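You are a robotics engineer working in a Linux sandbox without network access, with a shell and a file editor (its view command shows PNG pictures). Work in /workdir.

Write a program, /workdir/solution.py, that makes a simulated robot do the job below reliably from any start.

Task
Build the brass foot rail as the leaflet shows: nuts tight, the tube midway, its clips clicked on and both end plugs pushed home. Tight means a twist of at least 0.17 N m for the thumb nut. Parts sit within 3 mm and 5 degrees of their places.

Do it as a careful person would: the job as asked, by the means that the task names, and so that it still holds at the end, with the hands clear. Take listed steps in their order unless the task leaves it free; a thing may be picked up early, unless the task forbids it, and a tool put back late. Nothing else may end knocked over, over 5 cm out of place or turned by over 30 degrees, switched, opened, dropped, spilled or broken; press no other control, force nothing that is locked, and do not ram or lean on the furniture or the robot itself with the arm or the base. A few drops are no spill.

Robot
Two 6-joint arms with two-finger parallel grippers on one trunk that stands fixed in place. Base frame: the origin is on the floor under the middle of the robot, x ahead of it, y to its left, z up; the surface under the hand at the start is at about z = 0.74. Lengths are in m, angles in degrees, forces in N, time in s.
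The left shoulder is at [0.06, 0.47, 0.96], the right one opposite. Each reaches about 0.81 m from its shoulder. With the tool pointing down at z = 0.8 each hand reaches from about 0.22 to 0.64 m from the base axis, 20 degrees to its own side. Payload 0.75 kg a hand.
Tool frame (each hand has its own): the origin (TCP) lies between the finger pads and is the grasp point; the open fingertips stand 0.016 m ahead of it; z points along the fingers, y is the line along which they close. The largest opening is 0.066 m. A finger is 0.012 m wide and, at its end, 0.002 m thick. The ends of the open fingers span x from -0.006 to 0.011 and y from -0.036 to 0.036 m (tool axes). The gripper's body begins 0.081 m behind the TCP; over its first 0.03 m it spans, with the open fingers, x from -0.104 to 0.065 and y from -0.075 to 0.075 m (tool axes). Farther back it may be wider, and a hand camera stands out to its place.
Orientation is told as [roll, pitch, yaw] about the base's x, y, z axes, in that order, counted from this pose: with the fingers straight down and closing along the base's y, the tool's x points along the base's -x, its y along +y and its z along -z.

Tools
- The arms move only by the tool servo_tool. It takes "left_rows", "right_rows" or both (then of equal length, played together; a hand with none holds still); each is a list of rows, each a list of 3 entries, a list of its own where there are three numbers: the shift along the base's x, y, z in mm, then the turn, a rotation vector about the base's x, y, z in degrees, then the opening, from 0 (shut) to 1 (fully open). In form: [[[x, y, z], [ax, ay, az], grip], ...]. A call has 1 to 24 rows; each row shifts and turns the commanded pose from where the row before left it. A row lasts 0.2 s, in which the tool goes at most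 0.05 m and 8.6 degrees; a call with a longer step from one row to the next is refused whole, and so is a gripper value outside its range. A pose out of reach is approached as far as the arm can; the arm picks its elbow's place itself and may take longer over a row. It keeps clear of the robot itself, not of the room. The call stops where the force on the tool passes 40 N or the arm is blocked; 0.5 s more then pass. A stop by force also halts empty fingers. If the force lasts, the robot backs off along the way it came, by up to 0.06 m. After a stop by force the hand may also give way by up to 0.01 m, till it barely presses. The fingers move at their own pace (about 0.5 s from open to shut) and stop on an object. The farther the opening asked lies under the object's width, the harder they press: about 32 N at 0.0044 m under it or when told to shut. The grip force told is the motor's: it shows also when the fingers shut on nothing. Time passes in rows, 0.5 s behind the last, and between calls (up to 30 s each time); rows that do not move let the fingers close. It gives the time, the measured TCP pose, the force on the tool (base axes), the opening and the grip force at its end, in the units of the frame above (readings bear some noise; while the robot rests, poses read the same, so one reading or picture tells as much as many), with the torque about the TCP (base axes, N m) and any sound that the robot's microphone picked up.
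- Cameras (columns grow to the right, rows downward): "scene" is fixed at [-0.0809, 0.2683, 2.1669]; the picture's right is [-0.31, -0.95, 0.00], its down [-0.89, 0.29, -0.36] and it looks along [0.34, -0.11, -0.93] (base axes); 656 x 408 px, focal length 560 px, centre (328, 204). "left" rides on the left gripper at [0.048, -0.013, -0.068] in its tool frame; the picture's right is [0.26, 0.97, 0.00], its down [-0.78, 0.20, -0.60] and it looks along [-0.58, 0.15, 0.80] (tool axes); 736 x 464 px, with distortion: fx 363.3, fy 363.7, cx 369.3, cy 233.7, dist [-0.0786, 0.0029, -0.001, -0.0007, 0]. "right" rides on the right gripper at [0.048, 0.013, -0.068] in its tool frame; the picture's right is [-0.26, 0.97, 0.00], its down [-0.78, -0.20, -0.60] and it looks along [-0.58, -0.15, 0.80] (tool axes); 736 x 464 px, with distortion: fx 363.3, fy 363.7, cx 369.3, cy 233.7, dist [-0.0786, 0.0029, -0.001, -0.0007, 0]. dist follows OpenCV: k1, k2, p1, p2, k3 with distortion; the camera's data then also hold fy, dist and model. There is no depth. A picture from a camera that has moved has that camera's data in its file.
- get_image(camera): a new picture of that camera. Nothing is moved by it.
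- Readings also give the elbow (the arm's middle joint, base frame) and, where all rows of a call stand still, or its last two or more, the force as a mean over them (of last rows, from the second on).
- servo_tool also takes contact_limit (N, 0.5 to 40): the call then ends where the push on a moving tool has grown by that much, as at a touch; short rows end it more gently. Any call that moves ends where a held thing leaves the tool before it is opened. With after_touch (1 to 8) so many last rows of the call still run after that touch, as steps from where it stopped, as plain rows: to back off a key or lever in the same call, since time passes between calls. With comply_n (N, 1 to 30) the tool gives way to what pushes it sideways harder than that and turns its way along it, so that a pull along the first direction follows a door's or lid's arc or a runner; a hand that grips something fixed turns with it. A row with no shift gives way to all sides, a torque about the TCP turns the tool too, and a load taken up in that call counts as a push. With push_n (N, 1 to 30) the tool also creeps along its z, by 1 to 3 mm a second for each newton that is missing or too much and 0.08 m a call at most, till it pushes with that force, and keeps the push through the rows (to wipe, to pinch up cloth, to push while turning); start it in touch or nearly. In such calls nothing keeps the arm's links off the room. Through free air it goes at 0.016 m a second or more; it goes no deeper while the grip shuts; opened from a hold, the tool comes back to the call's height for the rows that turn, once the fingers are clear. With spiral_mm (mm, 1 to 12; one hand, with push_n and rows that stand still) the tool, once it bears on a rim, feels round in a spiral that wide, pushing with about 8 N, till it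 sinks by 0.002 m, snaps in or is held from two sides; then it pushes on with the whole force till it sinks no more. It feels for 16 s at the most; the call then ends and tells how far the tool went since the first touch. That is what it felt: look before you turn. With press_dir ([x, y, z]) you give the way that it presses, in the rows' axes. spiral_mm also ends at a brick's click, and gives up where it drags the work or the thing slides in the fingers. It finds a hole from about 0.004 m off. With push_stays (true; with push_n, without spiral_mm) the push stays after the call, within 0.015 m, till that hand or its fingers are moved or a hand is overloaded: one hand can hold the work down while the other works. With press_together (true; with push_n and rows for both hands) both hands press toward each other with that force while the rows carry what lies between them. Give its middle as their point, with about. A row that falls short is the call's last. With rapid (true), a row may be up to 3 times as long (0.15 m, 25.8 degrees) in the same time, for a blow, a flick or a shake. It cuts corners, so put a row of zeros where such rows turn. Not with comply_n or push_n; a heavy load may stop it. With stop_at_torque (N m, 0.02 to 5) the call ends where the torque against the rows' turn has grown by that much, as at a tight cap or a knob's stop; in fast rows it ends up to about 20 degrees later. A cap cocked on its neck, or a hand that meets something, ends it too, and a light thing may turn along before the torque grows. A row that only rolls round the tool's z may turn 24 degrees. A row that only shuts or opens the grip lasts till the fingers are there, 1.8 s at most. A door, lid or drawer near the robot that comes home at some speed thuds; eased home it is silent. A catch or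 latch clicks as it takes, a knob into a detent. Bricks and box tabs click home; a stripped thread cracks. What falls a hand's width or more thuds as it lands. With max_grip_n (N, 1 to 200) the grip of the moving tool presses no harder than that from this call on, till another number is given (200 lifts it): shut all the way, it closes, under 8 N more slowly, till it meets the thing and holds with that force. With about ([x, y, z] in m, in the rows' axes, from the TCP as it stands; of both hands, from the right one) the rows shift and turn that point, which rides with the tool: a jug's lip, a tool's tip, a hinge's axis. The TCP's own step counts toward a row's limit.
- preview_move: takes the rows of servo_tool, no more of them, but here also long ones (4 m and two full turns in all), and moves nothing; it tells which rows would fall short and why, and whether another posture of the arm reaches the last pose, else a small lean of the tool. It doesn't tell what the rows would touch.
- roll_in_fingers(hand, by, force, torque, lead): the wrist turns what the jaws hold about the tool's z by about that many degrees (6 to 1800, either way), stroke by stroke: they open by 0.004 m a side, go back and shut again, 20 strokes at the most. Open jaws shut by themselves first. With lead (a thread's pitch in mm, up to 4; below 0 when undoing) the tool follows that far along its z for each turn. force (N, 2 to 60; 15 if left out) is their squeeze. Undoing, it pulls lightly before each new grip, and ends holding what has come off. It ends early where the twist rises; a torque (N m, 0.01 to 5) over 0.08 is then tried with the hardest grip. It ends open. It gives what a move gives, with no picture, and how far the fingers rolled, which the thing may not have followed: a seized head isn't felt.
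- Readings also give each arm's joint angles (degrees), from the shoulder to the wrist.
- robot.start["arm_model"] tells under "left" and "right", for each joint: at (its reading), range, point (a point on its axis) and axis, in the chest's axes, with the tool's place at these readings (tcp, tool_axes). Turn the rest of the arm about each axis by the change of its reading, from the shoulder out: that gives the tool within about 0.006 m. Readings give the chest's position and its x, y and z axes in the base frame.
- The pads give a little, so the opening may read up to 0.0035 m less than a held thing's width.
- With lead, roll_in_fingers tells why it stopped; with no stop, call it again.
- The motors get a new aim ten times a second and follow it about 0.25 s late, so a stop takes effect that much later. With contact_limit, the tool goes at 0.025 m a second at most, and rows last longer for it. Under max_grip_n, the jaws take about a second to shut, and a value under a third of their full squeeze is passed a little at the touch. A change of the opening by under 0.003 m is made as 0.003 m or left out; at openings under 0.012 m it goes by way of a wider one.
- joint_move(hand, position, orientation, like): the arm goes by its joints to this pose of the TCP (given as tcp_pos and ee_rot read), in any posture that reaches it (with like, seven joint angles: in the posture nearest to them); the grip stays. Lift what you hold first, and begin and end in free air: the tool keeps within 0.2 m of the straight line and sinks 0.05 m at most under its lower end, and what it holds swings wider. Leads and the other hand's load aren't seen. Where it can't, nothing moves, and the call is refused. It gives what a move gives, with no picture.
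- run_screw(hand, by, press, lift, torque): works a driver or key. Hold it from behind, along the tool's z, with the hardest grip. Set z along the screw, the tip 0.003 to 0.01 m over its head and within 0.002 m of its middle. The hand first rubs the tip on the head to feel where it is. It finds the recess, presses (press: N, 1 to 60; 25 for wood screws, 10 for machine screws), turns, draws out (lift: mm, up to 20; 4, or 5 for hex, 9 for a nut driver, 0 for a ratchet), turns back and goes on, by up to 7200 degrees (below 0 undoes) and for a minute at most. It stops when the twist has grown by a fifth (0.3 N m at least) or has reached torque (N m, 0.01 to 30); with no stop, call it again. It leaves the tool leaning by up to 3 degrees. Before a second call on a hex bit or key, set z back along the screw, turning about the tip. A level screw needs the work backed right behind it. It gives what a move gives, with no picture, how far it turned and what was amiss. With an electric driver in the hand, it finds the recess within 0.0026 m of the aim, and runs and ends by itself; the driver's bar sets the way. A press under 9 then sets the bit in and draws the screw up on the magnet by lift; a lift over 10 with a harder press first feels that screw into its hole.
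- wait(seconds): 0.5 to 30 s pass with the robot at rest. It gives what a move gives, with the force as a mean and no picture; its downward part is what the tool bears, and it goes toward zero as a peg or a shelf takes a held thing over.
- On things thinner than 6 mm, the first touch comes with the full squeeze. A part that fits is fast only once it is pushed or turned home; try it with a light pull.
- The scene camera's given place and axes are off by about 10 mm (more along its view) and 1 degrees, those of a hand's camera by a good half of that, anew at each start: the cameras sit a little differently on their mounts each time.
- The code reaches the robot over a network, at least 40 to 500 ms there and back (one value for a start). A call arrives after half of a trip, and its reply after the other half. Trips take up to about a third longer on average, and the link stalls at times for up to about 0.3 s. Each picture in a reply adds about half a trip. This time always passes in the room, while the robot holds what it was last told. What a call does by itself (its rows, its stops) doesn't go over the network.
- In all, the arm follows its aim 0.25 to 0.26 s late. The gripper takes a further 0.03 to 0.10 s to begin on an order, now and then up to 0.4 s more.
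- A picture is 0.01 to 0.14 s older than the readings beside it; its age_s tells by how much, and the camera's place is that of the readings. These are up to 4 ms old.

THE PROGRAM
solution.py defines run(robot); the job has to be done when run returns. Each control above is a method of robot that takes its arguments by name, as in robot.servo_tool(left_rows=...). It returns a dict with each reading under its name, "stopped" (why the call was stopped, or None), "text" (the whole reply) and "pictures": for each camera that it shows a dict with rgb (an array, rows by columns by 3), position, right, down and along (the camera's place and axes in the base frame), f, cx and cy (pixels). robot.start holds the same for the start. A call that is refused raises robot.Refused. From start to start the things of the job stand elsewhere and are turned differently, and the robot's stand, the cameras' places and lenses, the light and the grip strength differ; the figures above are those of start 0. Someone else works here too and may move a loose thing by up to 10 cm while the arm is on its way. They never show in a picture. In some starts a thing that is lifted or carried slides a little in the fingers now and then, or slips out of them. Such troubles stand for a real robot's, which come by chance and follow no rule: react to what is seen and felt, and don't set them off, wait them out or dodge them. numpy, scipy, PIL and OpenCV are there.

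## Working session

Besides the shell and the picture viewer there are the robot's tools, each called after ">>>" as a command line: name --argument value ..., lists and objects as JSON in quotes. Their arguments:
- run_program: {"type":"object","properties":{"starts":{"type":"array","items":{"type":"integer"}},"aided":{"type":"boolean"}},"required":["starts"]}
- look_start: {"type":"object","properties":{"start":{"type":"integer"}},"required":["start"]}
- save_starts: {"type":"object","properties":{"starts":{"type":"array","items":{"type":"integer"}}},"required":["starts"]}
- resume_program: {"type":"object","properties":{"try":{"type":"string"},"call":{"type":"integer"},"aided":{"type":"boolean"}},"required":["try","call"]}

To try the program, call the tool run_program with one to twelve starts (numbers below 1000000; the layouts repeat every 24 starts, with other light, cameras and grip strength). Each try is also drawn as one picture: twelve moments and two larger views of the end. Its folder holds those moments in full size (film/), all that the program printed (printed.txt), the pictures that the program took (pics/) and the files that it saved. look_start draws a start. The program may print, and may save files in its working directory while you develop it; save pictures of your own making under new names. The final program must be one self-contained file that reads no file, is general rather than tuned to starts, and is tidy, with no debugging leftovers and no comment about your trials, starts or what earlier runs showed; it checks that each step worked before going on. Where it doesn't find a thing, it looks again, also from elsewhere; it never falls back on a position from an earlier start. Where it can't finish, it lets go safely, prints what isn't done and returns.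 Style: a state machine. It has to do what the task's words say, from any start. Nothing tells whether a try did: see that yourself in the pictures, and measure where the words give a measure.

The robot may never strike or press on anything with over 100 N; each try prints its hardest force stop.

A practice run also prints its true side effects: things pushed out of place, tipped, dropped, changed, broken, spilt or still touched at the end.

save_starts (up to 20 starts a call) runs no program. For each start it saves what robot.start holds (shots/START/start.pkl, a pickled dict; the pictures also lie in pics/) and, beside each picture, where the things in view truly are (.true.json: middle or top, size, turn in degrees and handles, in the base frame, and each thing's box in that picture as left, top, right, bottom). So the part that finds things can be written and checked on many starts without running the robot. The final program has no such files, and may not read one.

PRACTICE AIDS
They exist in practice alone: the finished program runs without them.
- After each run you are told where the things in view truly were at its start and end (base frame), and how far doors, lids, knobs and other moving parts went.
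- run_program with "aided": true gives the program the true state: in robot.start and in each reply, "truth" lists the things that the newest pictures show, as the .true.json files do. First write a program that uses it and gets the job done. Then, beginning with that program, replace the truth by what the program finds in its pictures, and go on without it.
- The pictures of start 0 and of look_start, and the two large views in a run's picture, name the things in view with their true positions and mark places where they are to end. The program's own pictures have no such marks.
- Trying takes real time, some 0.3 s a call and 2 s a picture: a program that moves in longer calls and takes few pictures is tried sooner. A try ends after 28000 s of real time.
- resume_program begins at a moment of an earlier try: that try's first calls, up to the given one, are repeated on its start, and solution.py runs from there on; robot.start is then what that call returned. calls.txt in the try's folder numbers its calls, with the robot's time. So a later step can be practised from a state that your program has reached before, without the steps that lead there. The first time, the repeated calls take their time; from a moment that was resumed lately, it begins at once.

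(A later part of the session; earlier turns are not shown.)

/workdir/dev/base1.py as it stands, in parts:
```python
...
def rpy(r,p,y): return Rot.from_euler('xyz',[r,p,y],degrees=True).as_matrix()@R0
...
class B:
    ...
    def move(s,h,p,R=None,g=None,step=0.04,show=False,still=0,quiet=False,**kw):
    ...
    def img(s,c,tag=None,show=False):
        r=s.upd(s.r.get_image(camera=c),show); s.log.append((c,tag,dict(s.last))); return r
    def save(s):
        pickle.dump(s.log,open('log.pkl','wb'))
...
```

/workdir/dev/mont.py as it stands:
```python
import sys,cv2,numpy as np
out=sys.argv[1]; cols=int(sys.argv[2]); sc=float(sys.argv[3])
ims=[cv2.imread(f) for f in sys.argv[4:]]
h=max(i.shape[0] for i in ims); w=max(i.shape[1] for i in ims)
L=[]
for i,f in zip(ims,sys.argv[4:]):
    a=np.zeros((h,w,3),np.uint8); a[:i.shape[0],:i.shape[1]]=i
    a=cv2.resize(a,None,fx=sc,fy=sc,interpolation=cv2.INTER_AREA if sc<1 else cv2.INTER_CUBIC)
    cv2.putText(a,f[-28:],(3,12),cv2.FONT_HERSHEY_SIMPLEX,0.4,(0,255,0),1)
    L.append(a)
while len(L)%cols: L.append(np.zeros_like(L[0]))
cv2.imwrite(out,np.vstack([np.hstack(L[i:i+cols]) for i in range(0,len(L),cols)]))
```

```bash
cd /workdir; ls -la --time-style=full-iso runs/*/printed.txt;  cat runs/005_start0/printed.txt; grep wall runs/00[678]*/printed.txt
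```

```text
-rw-r--r-- 1 agent agent 4751 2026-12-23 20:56:55.850601991 +0000 runs/004_start0/printed.txt
-rw-r--r-- 1 agent agent 9601 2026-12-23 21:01:24.329338949 +0000 runs/005_start0/printed.txt
-rw-r--r-- 1 agent agent 9640 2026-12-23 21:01:49.473340151 +0000 runs/005_start1/printed.txt
-rw-r--r-- 1 agent agent 9736 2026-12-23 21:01:22.753338874 +0000 runs/005_start2/printed.txt
-rw-r--r-- 1 agent agent 9618 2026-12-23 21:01:33.337339380 +0000 runs/005_start3/printed.txt
{'stopped': None, 'text': 'left hand would fall short: row 2 (row 2: the arm is stretched; short by 0.28 m and 0.0 degrees; no clear posture reaches the last pose from here)', 'left hand would fall short': 'row 2 (row 2: the arm is stretched; short by 0.28 m and 0.0 degrees; no clear posture reaches the last pose from here)', 'truth': [{'name': 'oak block', 'centre': [0.361, 0.494, 0.749], 'size': [0.14, 0.05, 0.019], 'yaw': -170.0, 'tilt': 0, 'foot_top_z': [0.74, 0.759]}, {'name': 'rail bracket', 'centre': [0.354, -0.321, 0.766], 'size': [0.128, 0.056, 0.052], 'yaw': 84.0, 'tilt': 0, 'foot_top_z': [0.74, 0.792]}, {'name': 'oak block', 'centre': [0.481, 0.334, 0.749], 'size': [0.14, 0.05, 0.019], 'yaw': -6.0, 'tilt': 0, 'foot_top_z': [0.74, 0.759]}, {'name': 'rail bracket', 'centre': [0.634, -0.275, 0.766], 'size': [0.128, 0.056, 0.052], 'yaw': -19.0, 'tilt': 0, 'foot_top_z': [0.74, 0.792]}, {'name': 'brass tube', 'centre': [0.33, 0.07, 0.771], 'size': [0.038, 0.038, 0.44], 'yaw': 180.0, 'tilt': 90, 'foot_top_z': [0.752, 0.79]}, {'name': 'end plug', 'centre': [0.494, -0.229, 0.762], 'size': [0.038, 0.038, 0.045], 'yaw': 51.0, 'tilt': 0, 'foot_top_z': [0.74, 0.785]}, {'name': 'end plug', 'centre': [0.545, -0.39, 0.762], 'size': [0.038, 0.038, 0.045], 'yaw': -135.0, 'tilt': 0, 'foot_top_z': [0.74, 0.785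]}, {'name': 'thumb nut', 'centre': [0.263, 0.152, 0.746], 'size': [0.022, 0.021, 0.012], 'yaw': 33.0, 'tilt': 0, 'foot_top_z': [0.74, 0.752]}, {'name': 'thumb nut', 'centre': [0.62, -0.119, 0.746], 'size': [0.022, 0.021, 0.012], 'yaw': 6.0, 'tilt': 0, 'foot_top_z': [0.74, 0.752]}, {'name': 'thumb nut', 'centre': [0.414, -0.075, 0.746], 'size': [0.022, 0.021, 0.012], 'yaw': 20.0, 'tilt': 0, 'foot_top_z': [0.74, 0.752]}, {'name': 'thumb nut', 'centre': [0.434, 0.203, 0.746], 'size': [0.022, 0.021, 0.012], 'yaw': -53.0, 'tilt': 0, 'foot_top_z': [0.74, 0.752]}, {'name': 'saddle clip', 'centre': [0.638, 0.413, 0.757], 'size': [0.024, 0.056, 0.034], 'yaw': -98.0, 'tilt': 0, 'foot_top_z': [0.74, 0.774]}, {'name': 'saddle clip', 'centre': [0.549, 0.537, 0.757], 'size': [0.024, 0.056, 0.034], 'yaw': 62.0, 'tilt': 0, 'foot_top_z': [0.74, 0.774]}], 'pictures': {}}
l cmd [0.3591 0.2137 1.0488] err [-0.3  0.3  0. ] [ 0.1  0.1 -0. ] dq [ 0.    0.01 -0.02 -0.01  0.14 -0.  ] F [-1.8, 2.5, -1.8] w 0.0661 None 0.8
r cmd [ 0.3  -0.45  1.05] err [ 1.9 -0.9  5.9] [0.7 0.2 0.1] dq [-0.83  0.42 -1.46  0.71  1.2  -0.94] F [6.0, 1.5, 2.9] w 0.0661 None 3.2
clock: 4.4
left_tcp_pos: [0.4479, 0.2, 0.8669]
left_ee_rot: [0.4, 0.6, -0.1]
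left_wrist_force: [1.6, -1.7, 2.6]
left_wrist_torque: [0.06, 0.06, 0.13]
left_gripper_width: 0.0661
left_grasp_force: 0.1
left_joint angles: [34.8, 30.1, 0.0, 84.2, 0.1, 66.5, 34.7]
left_elbow: [0.226, 0.3551, 1.19]
right_tcp_pos: [0.3019, -0.451, 1.0556]
right_ee_rot: [0.8, 0.2, 0.2]
right_wrist_force: [5.4, 1.5, 3.2]
right_wrist_torque: [-0.09, 0.09, -0.1]
right_gripper_width: 0.0661
right_grasp_force: 0.1
right_joint angles: [3.8, -21.9, 0.0, 112.9, 0.8, 89.2, 3.6]
right_elbow: [0.003, -0.474, 1.261]
chest position: [-0.0002, -0.0, 0.96]
chest axes: [[1.0, 0.0, 0.0], [0.0, 1.0, 0.0], [0.0, 0.0, 1.0]]
l cmd [0.45 0.2  0.87] err [-2.1  0.  -3.1] [ 0.4  0.6 -0.1] dq [ 0.14  0.39 -0.02  0.01  0.36  0.03] F [1.6, -1.7, 2.6] w 0.0661 None 4.4
joint 0
3 [ 2.9   0.64 -0.    0.02  0.08  0.09] [0.2, -1.0, 2.2] [0.11, 0.05, 0.02] None
2.5 [ 2.76  0.6   0.12 -0.01  0.14 -0.04] [0.2, 0.0, 2.2] [0.06, 0.05, 0.07] None
2 [ 2.15  0.64  0.21  0.07 -0.05 -0.18] [3.6, -2.6, 1.3] [0.13, 0.08, 0.04] None
1.5 [ 1.8   0.64  0.28 -0.01  0.3  -0.1 ] [-2.1, 0.4, 1.9] [0.08, 0.03, -0.08] None
1 [ 1.17  0.71  0.18  0.08  0.27 -0.16] [-0.7, 0.3, 0.8] [0.1, 0.0, 0.04] None
0 [ 0.16  0.69  0.2   0.02  0.2  -0.05] [0.0, -0.2, 2.0] [-0.05, 0.04, -0.02] None
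-3 [-3.15  0.76  0.16  0.05  0.03 -0.08] [1.4, -1.0, 2.3] [0.05, 0.13, 0.07] None
-2.5 [-2.74  0.7   0.3  -0.11 -0.08 -0.1 ] [4.2, -1.9, 1.4] [0.03, 0.11, -0.11] None
-2 [-2.42  0.71  0.33  0.05 -0.09 -0.14] [3.9, -1.6, 1.4] [0.03, -0.02, 0.03] None
-1.5 [-1.72  0.75  0.3  -0.13  0.01  0.13] [2.3, -1.4, 0.4] [0.02, -0.02, -0.07] None
-1 [-1.17  0.68  0.46 -0.04 -0.14  0.14] [2.1, -0.8, 0.7] [0.04, -0.03, 0.02] None
0 [-0.45  0.75  0.36  0.18 -0.    0.08] [-1.9, 1.4, 1.1] [-0.08, -0.05, 0.05] None
joint 1
3 [-0.32  3.41  0.42 -0.1   0.26  0.06] [-4.6, 4.5, 2.2] [0.05, 0.09, 0.05] None
2.5 [-0.3   3.47  0.37 -0.1   0.24  0.07] [-0.9, 0.6, 0.4] [0.09, 0.07, 0.05] None
2 [-0.3   3.46  0.36 -0.1   0.26  0.07] [2.0, -0.1, -1.4] [0.03, 0.09, 0.1] None
1.5 [-0.27  3.23  0.44  0.08 -0.06  0.04] [7.9, -4.6, -3.2] [0.08, 0.03, 0.05] None
1 [-0.2   2.91  0.38 -0.05  0.14  0.07] [4.8, -3.1, -3.8] [0.0, 0.08, 0.05] None
0 [-0.21  2.07  0.39 -0.    0.34  0.06] [2.2, -0.7, -4.3] [-0.01, -0.1, -0.06] None
-3 [-0.24 -1.17  0.43  0.01 -0.12  0.06] [6.7, -4.9, -2.5] [-0.12, -0.02, -0.03] None
-2.5 [-0.2  -1.21  0.46 -0.04  0.17  0.02] [0.4, 1.1, -0.6] [-0.01, -0.07, -0.08] None
-2 [-0.19 -1.19  0.43 -0.05 -0.18  0.03] [5.3, -3.1, 1.1] [0.09, 0.08, -0.08] None
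-1.5 [-0.15 -1.22  0.57 -0.08 -0.16  0.07] [-2.4, 1.9, 1.5] [-0.07, -0.03, -0.05] None
-1 [-0.18 -0.89  0.62 -0.1  -0.39  0.06] [1.9, 0.1, 3.9] [0.01, 0.12, -0.08] None
0 [-0.18  0.35  0.58 -0.01 -0.06  0.02] [-3.3, 2.3, 0.7] [0.03, -0.13, -0.07] None
joint 2
3 [-0.15  0.53  3.03 -0.05 -0.12  0.12] [2.7, -0.7, 2.6] [0.11, 0.04, -0.07] None
2.5 [-0.16  0.67  3.09  0.05 -0.01  0.06] [-3.0, 1.9, 2.0] [0.12, 0.04, -0.03] None
2 [-0.16  0.69  3.04  0.04  0.01 -0.03] [-8.7, 5.9, 0.8] [0.02, -0.05, 0.09] None
1.5 [-0.15  0.64  2.37  0.09  0.1  -0.03] [-7.8, 6.5, 0.5] [-0.11, -0.07, -0.03] None
1 [-0.14  0.63  2.12  0.02 -0.08  0.02] [-7.8, 5.1, -0.1] [-0.05, 0.05, -0.09] None
0 [-0.15  0.64  1.2  -0.03 -0.12 -0.05] [-8.4, 5.6, 0.1] [-0.12, -0.04, -0.09] None
-3 [-0.13  0.63 -1.84  0.07  0.06  0.04] [-6.7, 5.0, -0.4] [-0.01, 0.11, -0.03] None
-2.5 [-0.14  0.67 -1.9   0.16  0.03 -0.01] [-5.2, 4.0, 0.4] [0.0, -0.09, 0.01] None
-2 [-0.14  0.61 -1.49  0.01 -0.34 -0.05] [5.2, -2.8, 1.2] [0.0, 0.14, -0.09] None
-1.5 [-0.15  0.66 -1.08 -0.01 -0.3  -0.04] [3.4, -2.0, 1.1] [-0.02, 0.07, -0.07] None
-1 [-0.11  0.68 -0.7  -0.12 -0.15  0.04] [4.5, -2.5, 1.7] [-0.01, 0.11, -0.05] None
0 [-0.15  0.65  0.25 -0.05 -0.26 -0.03] [2.6, -2.6, 1.6] [0.06, -0.05, -0.03] None
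joint 3
3 [-0.13  0.7   0.21  2.8   0.1  -0.05] [0.7, -0.1, 1.7] [-0.01, -0.11, -0.04] None
2.5 [-0.12  0.68  0.29  2.8   0.04 -0.05] [4.3, -2.5, 1.8] [0.03, 0.1, -0.03] None
2 [-0.13  0.64  0.37  2.07  0.11  0.03] [-1.8, 1.0, 0.6] [-0.14, -0.04, 0.03] None
1.5 [-0.11  0.67  0.36  1.67 -0.26  0.01] [4.5, -2.8, 2.6] [-0.01, 0.11, 0.1] None
1 [-0.09  0.73  0.51  1.03 -0.07 -0.02] [-2.0, 0.1, 1.3] [-0.11, -0.07, 0.04] None
0 [-0.11  0.67  0.61  0.2  -0.31  0.  ] [2.8, -2.7, 1.1] [0.02, 0.14, 0.03] None
-3 [-0.11  0.68  0.56 -2.7  -0.06  0.02] [-1.4, 1.0, 1.5] [-0.04, 0.04, 0.0] None
-2.5 [-0.11  0.67  0.61 -2.7  -0.09  0.02] [-2.4, 1.9, 0.9] [-0.01, -0.13, -0.11] None
-2 [-0.1   0.71  0.58 -2.   -0.05  0.03] [0.8, 0.0, 1.2] [0.11, 0.02, 0.05] None
-1.5 [-0.11  0.7   0.59 -1.87  0.11 -0.03] [-3.1, 2.6, 0.7] [0.0, -0.09, -0.08] None
-1 [-0.1   0.79  0.46 -1.26  0.27  0.01] [-2.5, 2.7, 1.4] [0.08, -0.03, -0.01] None
0 [-0.09  0.69  0.63 -0.12  0.1   0.05] [-4.1, 2.8, 1.4] [0.13, 0.01, -0.04] None
joint 4
3 [-0.1   0.75  0.53 -0.04  2.88  0.04] [-3.1, 2.2, 0.0] [-0.09, -0.05, -0.07] None
2.5 [-0.11  0.76  0.53 -0.01  2.73  0.03] [-1.2, 1.5, 0.7] [0.1, 0.05, -0.01] None
2 [-0.1   0.71  0.59 -0.03  2.   -0.04] [2.4, -0.8, 0.4] [0.02, 0.11, -0.05] None
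1.5 [-0.1   0.77  0.51 -0.03  2.02 -0.03] [-6.3, 5.0, 0.0] [0.05, -0.02, -0.02] None
1 [-0.11  0.76  0.5   0.02  1.4  -0.05] [-2.7, 1.6, 0.0] [0.01, 0.15, -0.02] None
0 [-0.07  0.78  0.46 -0.15  0.31  0.08] [-1.1, 0.5, 0.4] [0.0, 0.11, -0.07] None
-3 [-0.08  0.79  0.45  0.09 -2.88 -0.03] [1.3, -1.6, 1.8] [0.1, 0.01, 0.02] None
-2.5 [-0.07  0.77  0.5  -0.06 -2.94  0.04] [4.5, -1.8, 0.1] [-0.09, 0.0, -0.05] None
-2 [-0.07  0.76  0.56 -0.11 -2.34  0.08] [2.3, -0.6, 0.7] [-0.12, -0.01, -0.05] None
-1.5 [-0.03  0.75  0.58  0.08 -1.75  0.13] [-1.8, 2.3, 0.2] [-0.04, -0.12, 0.06] None
-1 [-0.09  0.74  0.6   0.1  -1.04 -0.03] [-3.0, 2.2, -0.2] [-0.09, -0.02, 0.01] None
0 [-0.07  0.81  0.49  0.02 -0.22  0.02] [-2.0, 0.3, 0.8] [-0.11, -0.07, 0.01] None
joint 5
3 [-0.09  0.8   0.51  0.1   0.13  2.56] [-4.4, 3.5, 0.5] [-0.12, -0.03, -0.1] None
2.5 [-0.07  0.81  0.47 -0.03  0.    2.74] [-0.3, -0.6, 1.3] [0.1, 0.07, 0.09] None
2 [-0.07  0.76  0.56  0.05 -0.1   2.3 ] [-3.0, 1.6, 0.3] [0.02, -0.13, 0.03] None
1.5 [-0.05  0.78  0.52  0.1  -0.    1.8 ] [-2.7, 1.6, 1.3] [0.07, 0.06, 0.11] None
1 [-0.06  0.84  0.45 -0.06 -0.    1.65] [-3.3, 2.7, -0.1] [-0.1, -0.05, 0.15] None
0 [-0.06  0.78  0.54 -0.   -0.1   0.13] [-3.3, 2.1, 0.2] [-0.02, -0.13, 0.07] None
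-3 [-0.1   0.81  0.49  0.1   0.17 -2.95] [-3.3, 1.6, -0.4] [0.01, -0.13, 0.06] None
-2.5 [-0.06  0.79  0.53  0.07 -0.06 -2.9 ] [0.3, -0.8, 1.1] [0.08, 0.08, 0.05] None
-2 [-0.05  0.79  0.53  0.05  0.07 -2.38] [0.8, 0.4, 0.9] [-0.01, 0.1, -0.08] None
-1.5 [-0.11  0.81  0.47 -0.02  0.16 -1.81] [-4.1, 3.7, -0.1] [-0.01, -0.11, -0.15] None
-1 [-0.06  0.83  0.41 -0.04 -0.02 -1.55] [2.6, -1.4, 0.7] [0.1, 0.03, -0.12] None
0 [-0.09  0.79  0.49  0.14 -0.03 -0.35] [0.2, -0.6, -0.2] [0.0, -0.13, -0.16] None
wall 63.786067962646484 59.5
l cmd [0.45 0.2  0.87] err [-3.1  2.7 -9.4] [ 0.7  1.2 -0.1] dq [-0.1   0.9   0.42  0.11  0.07 -0.25] F [-1.2, 0.7, 0.6] w 0.0661 None 80.1
wall 77.45572853088379 80.1
wall 79.52375435829163 80.1
wall 80.48114514350891 80.1grep: runs/00[678]*/printed.txt: No such file or directory
```

```bash
cd /workdir; cat >> dev/base1.py <<'E'
_f=open('log.txt','w')
def print(*a):
    _f.write(' '.join(str(x) for x in a)+'\n'); _f.flush()
def campose(h):
    s=1 if h=='left' else -1
    return np.array([.048,-.013*s,-.068]),np.array([[.26*s,.97,0],[-.78,.2*s,-.6],[-.58,.15*s,.8]]).T
def look(b,h,t,dist,R,tag,v=-0.25,g=None):
    c,Rc=campose(h); ray=Rc@np.array([0,v,1]); ray/=np.linalg.norm(ray)
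    p=np.array(t)-R@(c+ray*dist)
    if np.linalg.norm(p[:2]-b.cp[h][:2])>0.12:
        b.move(h,np.r_[b.cp[h][:2],max(b.cp[h][2],0.9)]); b.move(h,np.r_[p[:2],0.9],R,g=g)
    b.move(h,p,R,still=2,g=g); b.img(h,tag)
E
cat dev/base1.py > solution.py; cat >> solution.py <<'E'
def run(robot):
    b=B(robot)
    b.move('right',[0.3,-0.45,1.05],rpy(0,0,0))
    L,R='left','right'
    look(b,L,[0.361,0.494,0.759],0.19,rpy(0,25,10),'block top')
    look(b,L,[0.361,0.494,0.759],0.16,rpy(0,0,-80),'block side')
    look(b,L,[0.549,0.537,0.757],0.13,rpy(0,20,0),'clip top')
    look(b,L,[0.549,0.537,0.757],0.14,rpy(0,-25,-28),'clip a')
    look(b,L,[0.549,0.537,0.757],0.14,rpy(0,-25,62),'clip b')
    look(b,L,[0.434,0.203,0.746],0.125,rpy(0,15,-30),'nut')
    look(b,L,[0.52,0.2,0.78],0.18,rpy(0,-25,0),'studs')
    look(b,L,[0.52,0.2,0.76],0.25,rpy(0,10,-20),'board')
    look(b,L,[0.50,0.1,0.76],0.3,rpy(0,0,-70),'board')
    b.move(L,[0.35,0.4,1.0],rpy(0,0,0))
    look(b,R,[0.354,-0.321,0.766],0.17,rpy(0,25,-6),'bracket top')
    look(b,R,[0.354,-0.321,0.766],0.16,rpy(0,-25,-6),'bracket a')
    look(b,R,[0.354,-0.321,0.766],0.16,rpy(0,-25,84),'bracket b')
    look(b,R,[0.545,-0.39,0.762],0.14,rpy(0,-30,0),'plug')
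    look(b,R,[0.545,-0.39,0.762],0.14,rpy(0,15,0),'plug top')
    look(b,R,[0.33,-0.15,0.771],0.16,rpy(0,-20,80),'tube end')
    look(b,R,[0.33,-0.07,0.771],0.2,rpy(0,-15,0),'tube rest')
    look(b,R,[0.52,-0.06,0.76],0.25,rpy(0,0,45),'board')
    b.move(R,[0.25,-0.2,1.0],rpy(0,0,0))
    b.move(R,[0.25,-0.1,0.96],rpy(0,-45,80))
    for yaw,g in ((0,1),(0,0.35),(-90,1),(-90,0.35),(-45,0)):
        b.move(L,[0.3,0.2,0.92],rpy(0,0,yaw),g=g,still=3); b.img(R,'gripper'); b.img(L,'fingers')
    b.save()
E
```

```text
(no output)
```

>>> run_program --starts '[0]' --aided true

```text
start 0: the program ran to its end; ended at 86 s after 69 calls; force stops 0; side effects: none; picture: runs/006_start0/film.png
truly, at the start (base frame, m): oak block middle [0.361, 0.494, 0.749], turned -170.0 degrees; rail bracket middle [0.354, -0.321, 0.766], turned 84.0 degrees; oak block middle [0.481, 0.334, 0.749], turned -6.0 degrees; rail bracket middle [0.634, -0.275, 0.766], turned -19.0 degrees; brass tube middle [0.33, 0.07, 0.771], turned 180.0 degrees; end plug middle [0.494, -0.229, 0.762], turned 51.0 degrees; end plug middle [0.545, -0.39, 0.762], turned -135.0 degrees; thumb nut middle [0.263, 0.152, 0.746], turned 33.0 degrees; thumb nut middle [0.62, -0.119, 0.746], turned 6.0 degrees; thumb nut middle [0.414, -0.075, 0.746], turned 20.0 degrees; thumb nut middle [0.434, 0.203, 0.746], turned -53.0 degrees; saddle clip middle [0.638, 0.413, 0.757], turned -98.0 degrees; saddle clip middle [0.549, 0.537, 0.757], turned 62.0 degrees
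truly, at the end (base frame, m): oak block middle [0.361, 0.494, 0.749], turned -170.0 degrees; rail bracket middle [0.354, -0.321, 0.766], turned 84.0 degrees; oak block middle [0.481, 0.334, 0.749], turned -6.0 degrees; rail bracket middle [0.634, -0.275, 0.766], turned -19.0 degrees; brass tube middle [0.33, 0.07, 0.771], turned 180.0 degrees; end plug middle [0.494, -0.229, 0.762], turned 51.0 degrees; end plug middle [0.545, -0.39, 0.762], turned -135.0 degrees; thumb nut middle [0.263, 0.152, 0.746], turned 33.0 degrees; thumb nut middle [0.62, -0.119, 0.746], turned 6.0 degrees; thumb nut middle [0.414, -0.075, 0.746], turned 20.0 degrees; thumb nut middle [0.434, 0.203, 0.746], turned -53.0 degrees; saddle clip middle [0.638, 0.413, 0.757], turned -98.0 degrees; saddle clip middle [0.549, 0.537, 0.757], turned 62.0 degrees
```

```bash
cd /workdir; d=$(ls -d runs/*_start0 | tail -1); echo $d; grep -v None $d/log.txt; ls $d/pics/*.png | wc -l; python3 - <<E
import pickle,cv2,numpy as np
L=pickle.load(open('$d/log.pkl','rb'))
ims=[cv2.putText(cv2.rotate(r['pictures'][c]['rgb'][:,:,::-1].copy(),cv2.ROTATE_180),f'{i} {t}',(5,20),0,0.6,(0,255,0),1) for i,(c,t,r) in enumerate(L)]
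def m(idx,f): cv2.imwrite(f,np.vstack([np.hstack([ims[j] for j in idx[i:i+3]]) for i in range(0,len(idx),3)]))
m(list(range(9)),'v/a.png'); m(list(range(9,18)),'v/b.png'); m(list(range(18,27)),'v/c.png')
E
```

```text
runs/006_start0
30
```

View /workdir/v/a.png

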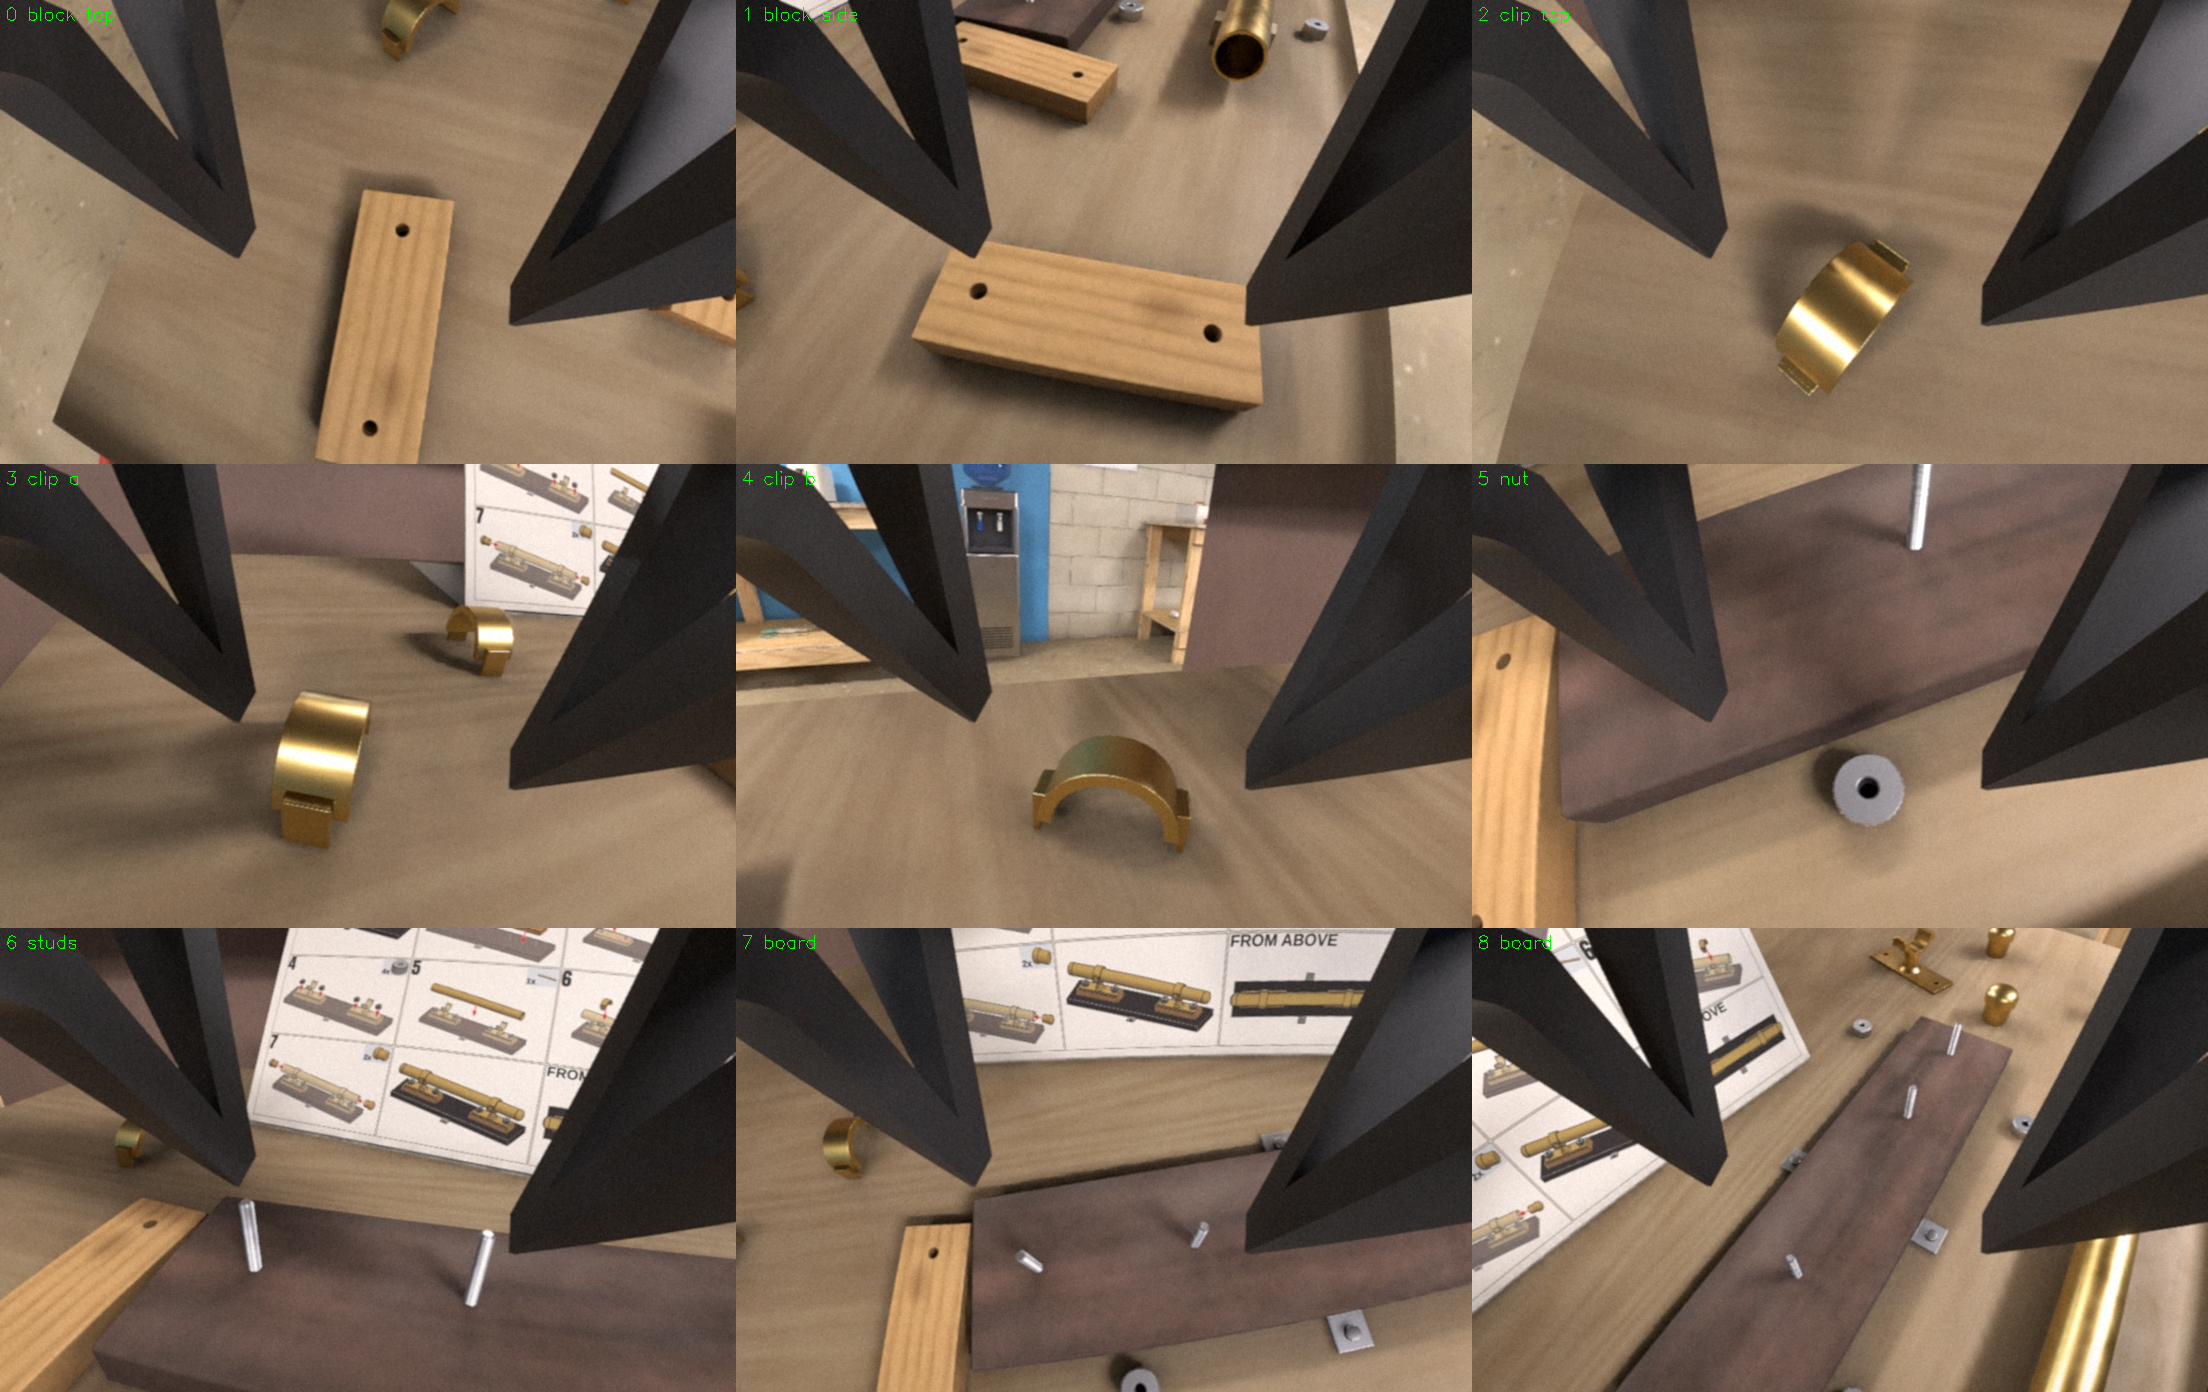

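View /workdir/v/b.png

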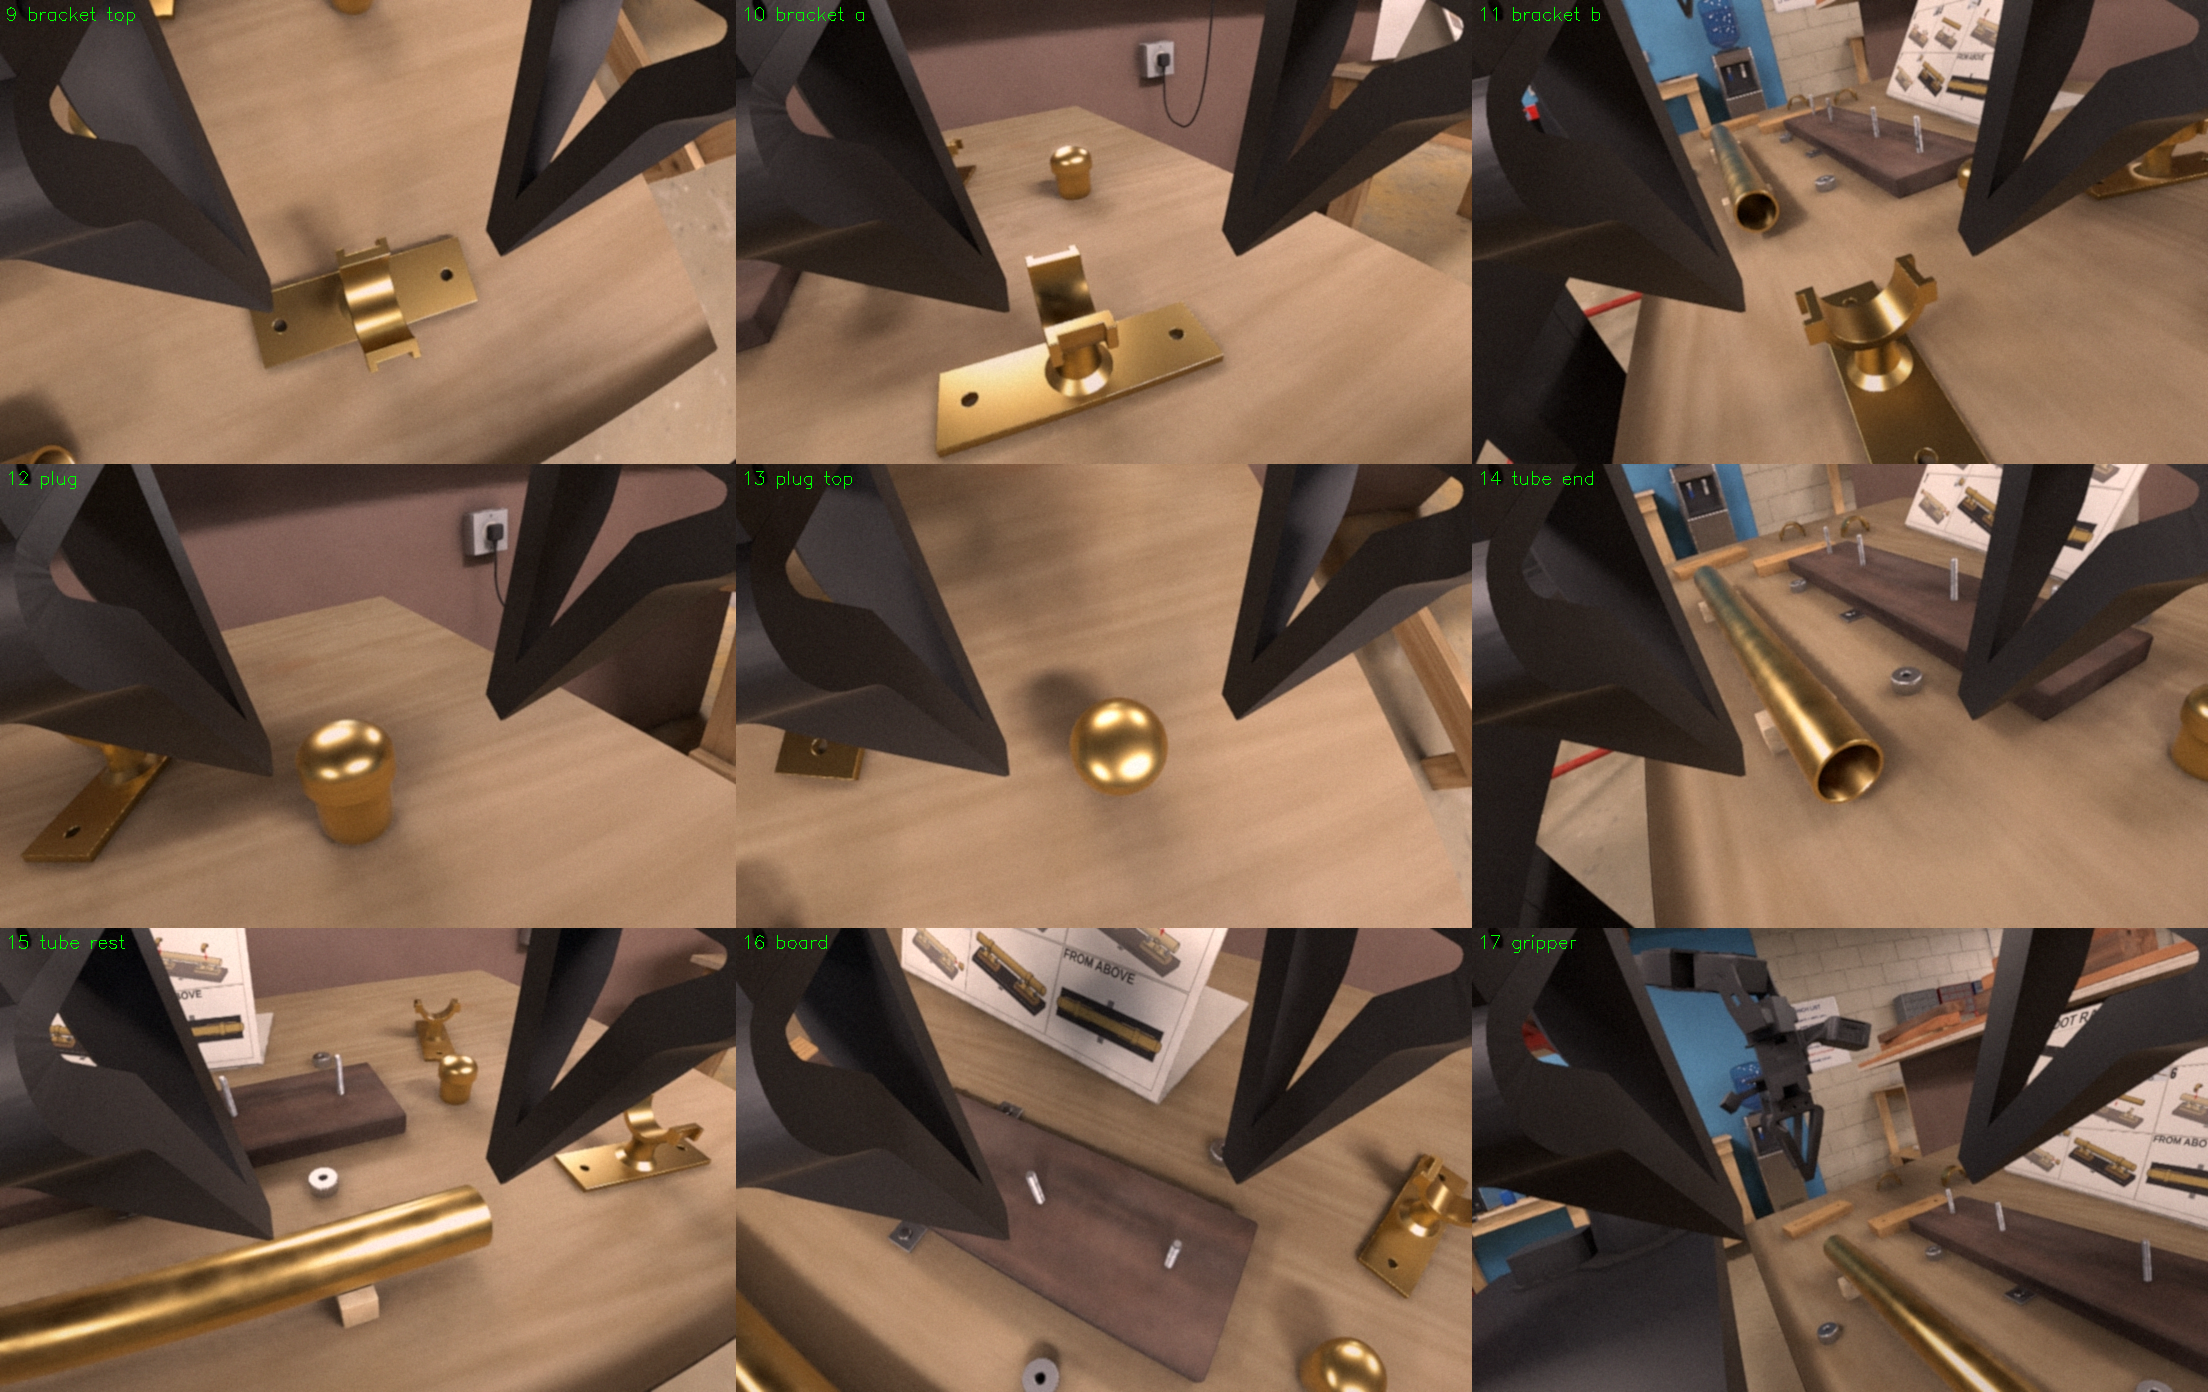

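View /workdir/v/c.png

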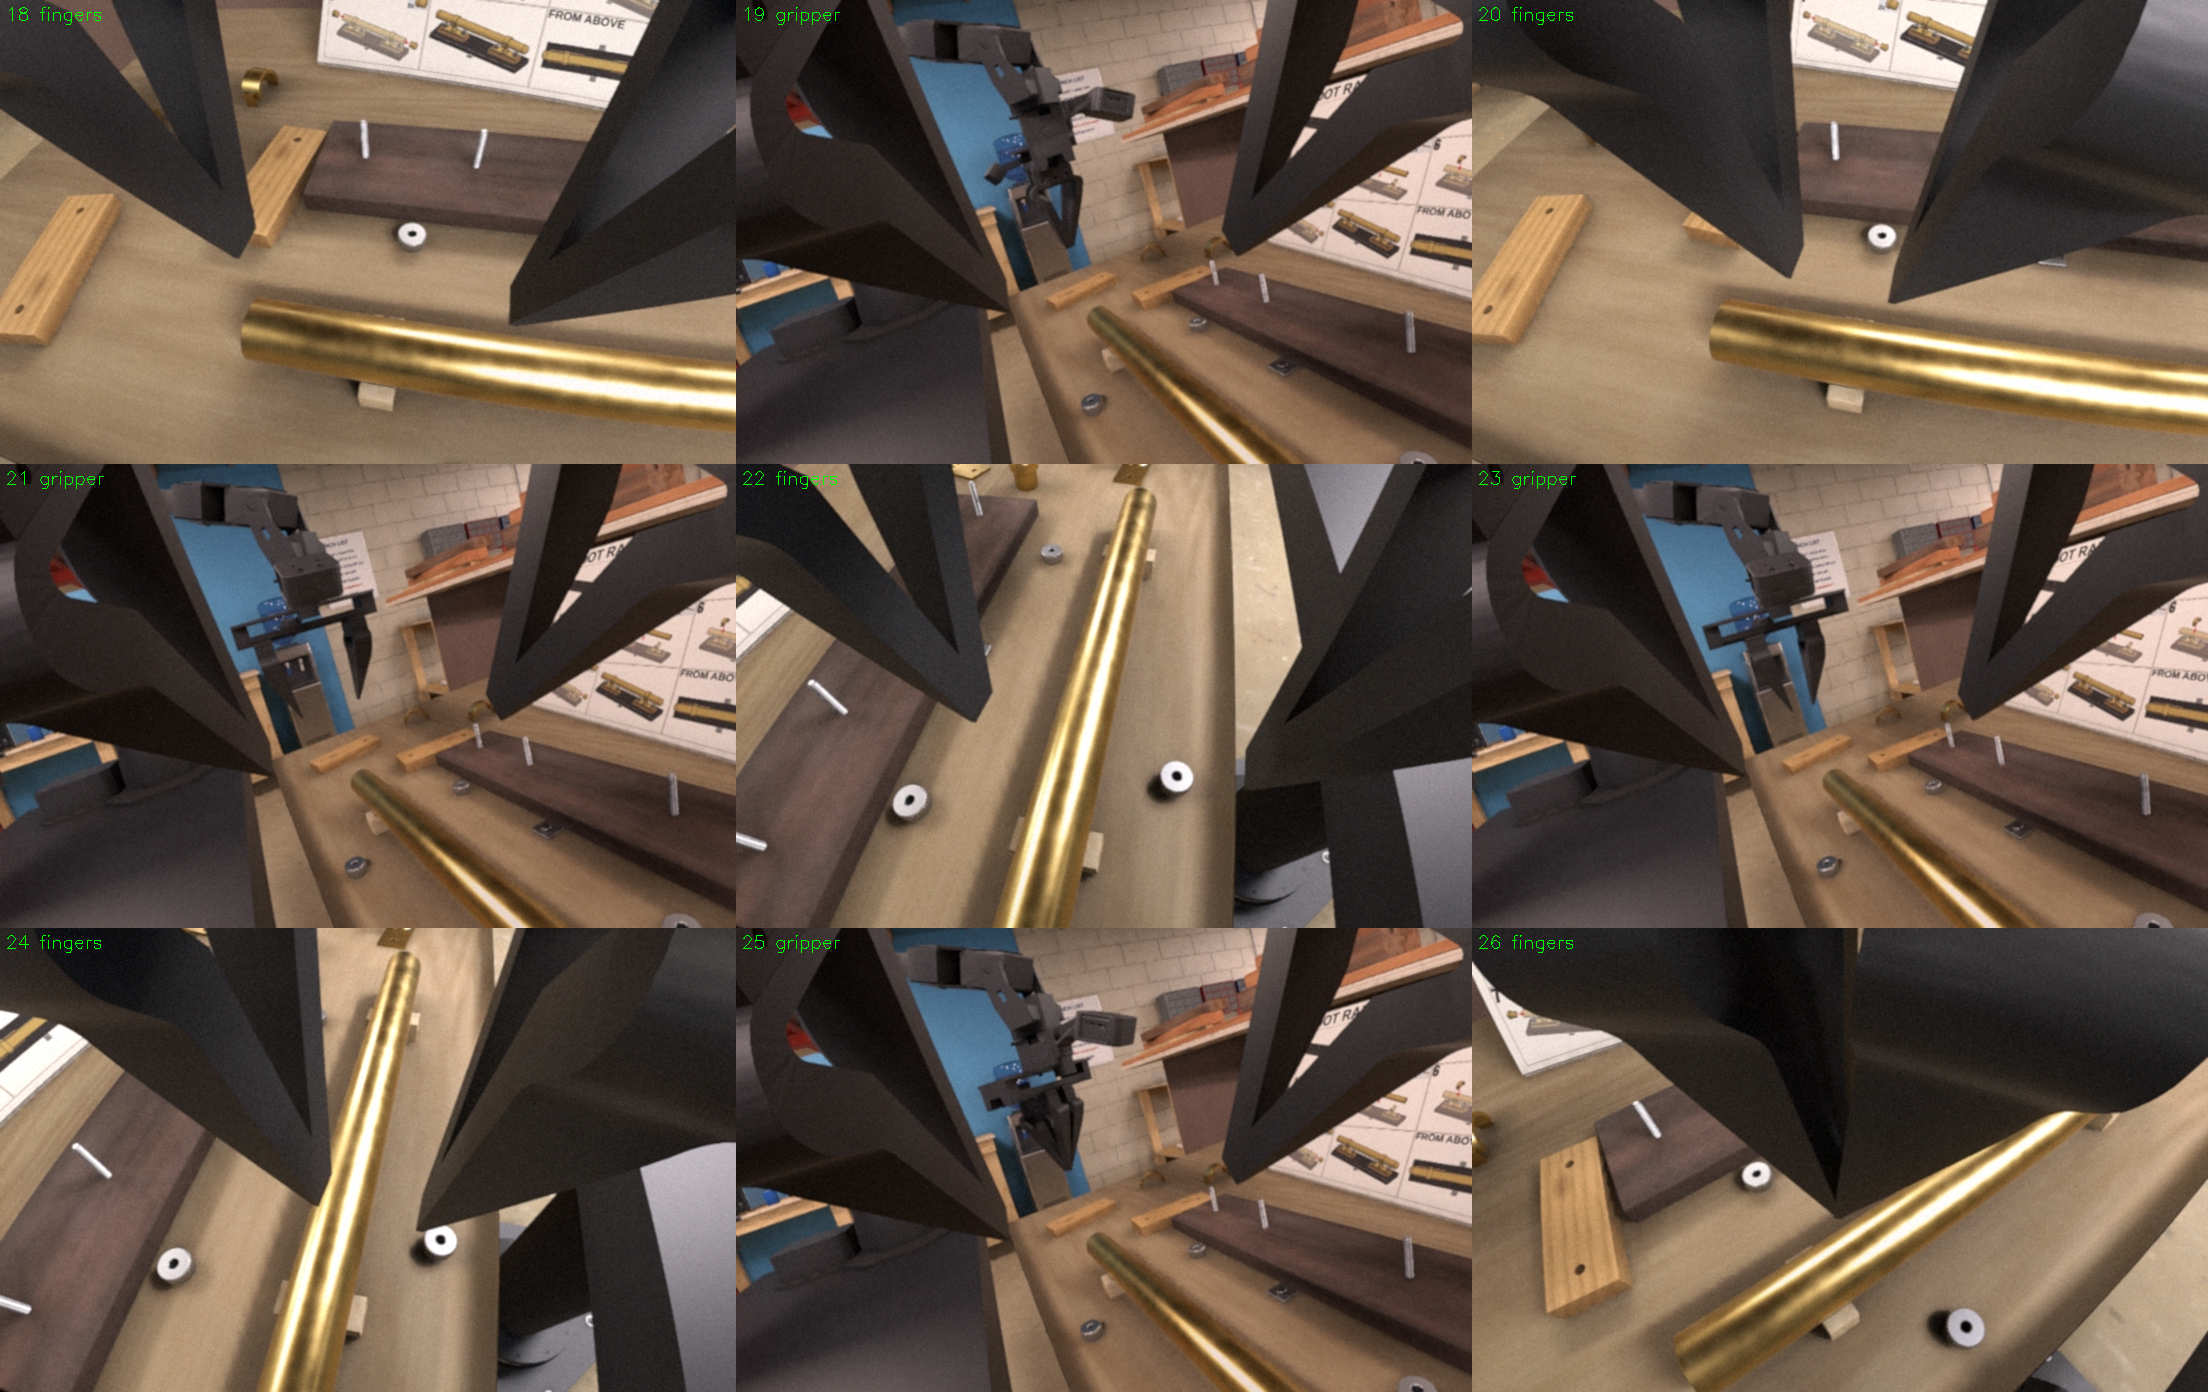

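```bash
cd /workdir
cat > dev/col.py <<'E'
import cv2,numpy as np,pickle,sys
def feat(rgb):
    f=np.log(cv2.GaussianBlur(rgb.astype(np.float32),(0,0),0.8)+6)
    return f.mean(2),f[...,0]-f[...,1],f[...,1]-f[...,2]
L=pickle.load(open('runs/006_start0/log.pkl','rb'))
ims=[L[i][2]['pictures'][L[i][0]]['rgb'] for i in (10,18)]+[pickle.load(open(f'shots/{s}/start.pkl','rb'))['pictures']['scene']['rgb'] for s in (12,9)]
rows=[]
for im in ims:
    im=cv2.resize(im,(736,464)); l,a,b=feat(im)
    g=lambda x,lo,hi: cv2.cvtColor(np.clip((x-lo)/(hi-lo)*255,0,255).astype(np.uint8),cv2.COLOR_GRAY2BGR)
    rows.append(np.hstack([im[:,:,::-1],g(a,-.1,.5),g(b,-.1,.9)]))
cv2.imwrite('v/a.png',cv2.resize(np.vstack(rows),None,fx=.75,fy=.75,interpolation=cv2.INTER_AREA))
E
python3 dev/col.py
```

```text
(no output)
```

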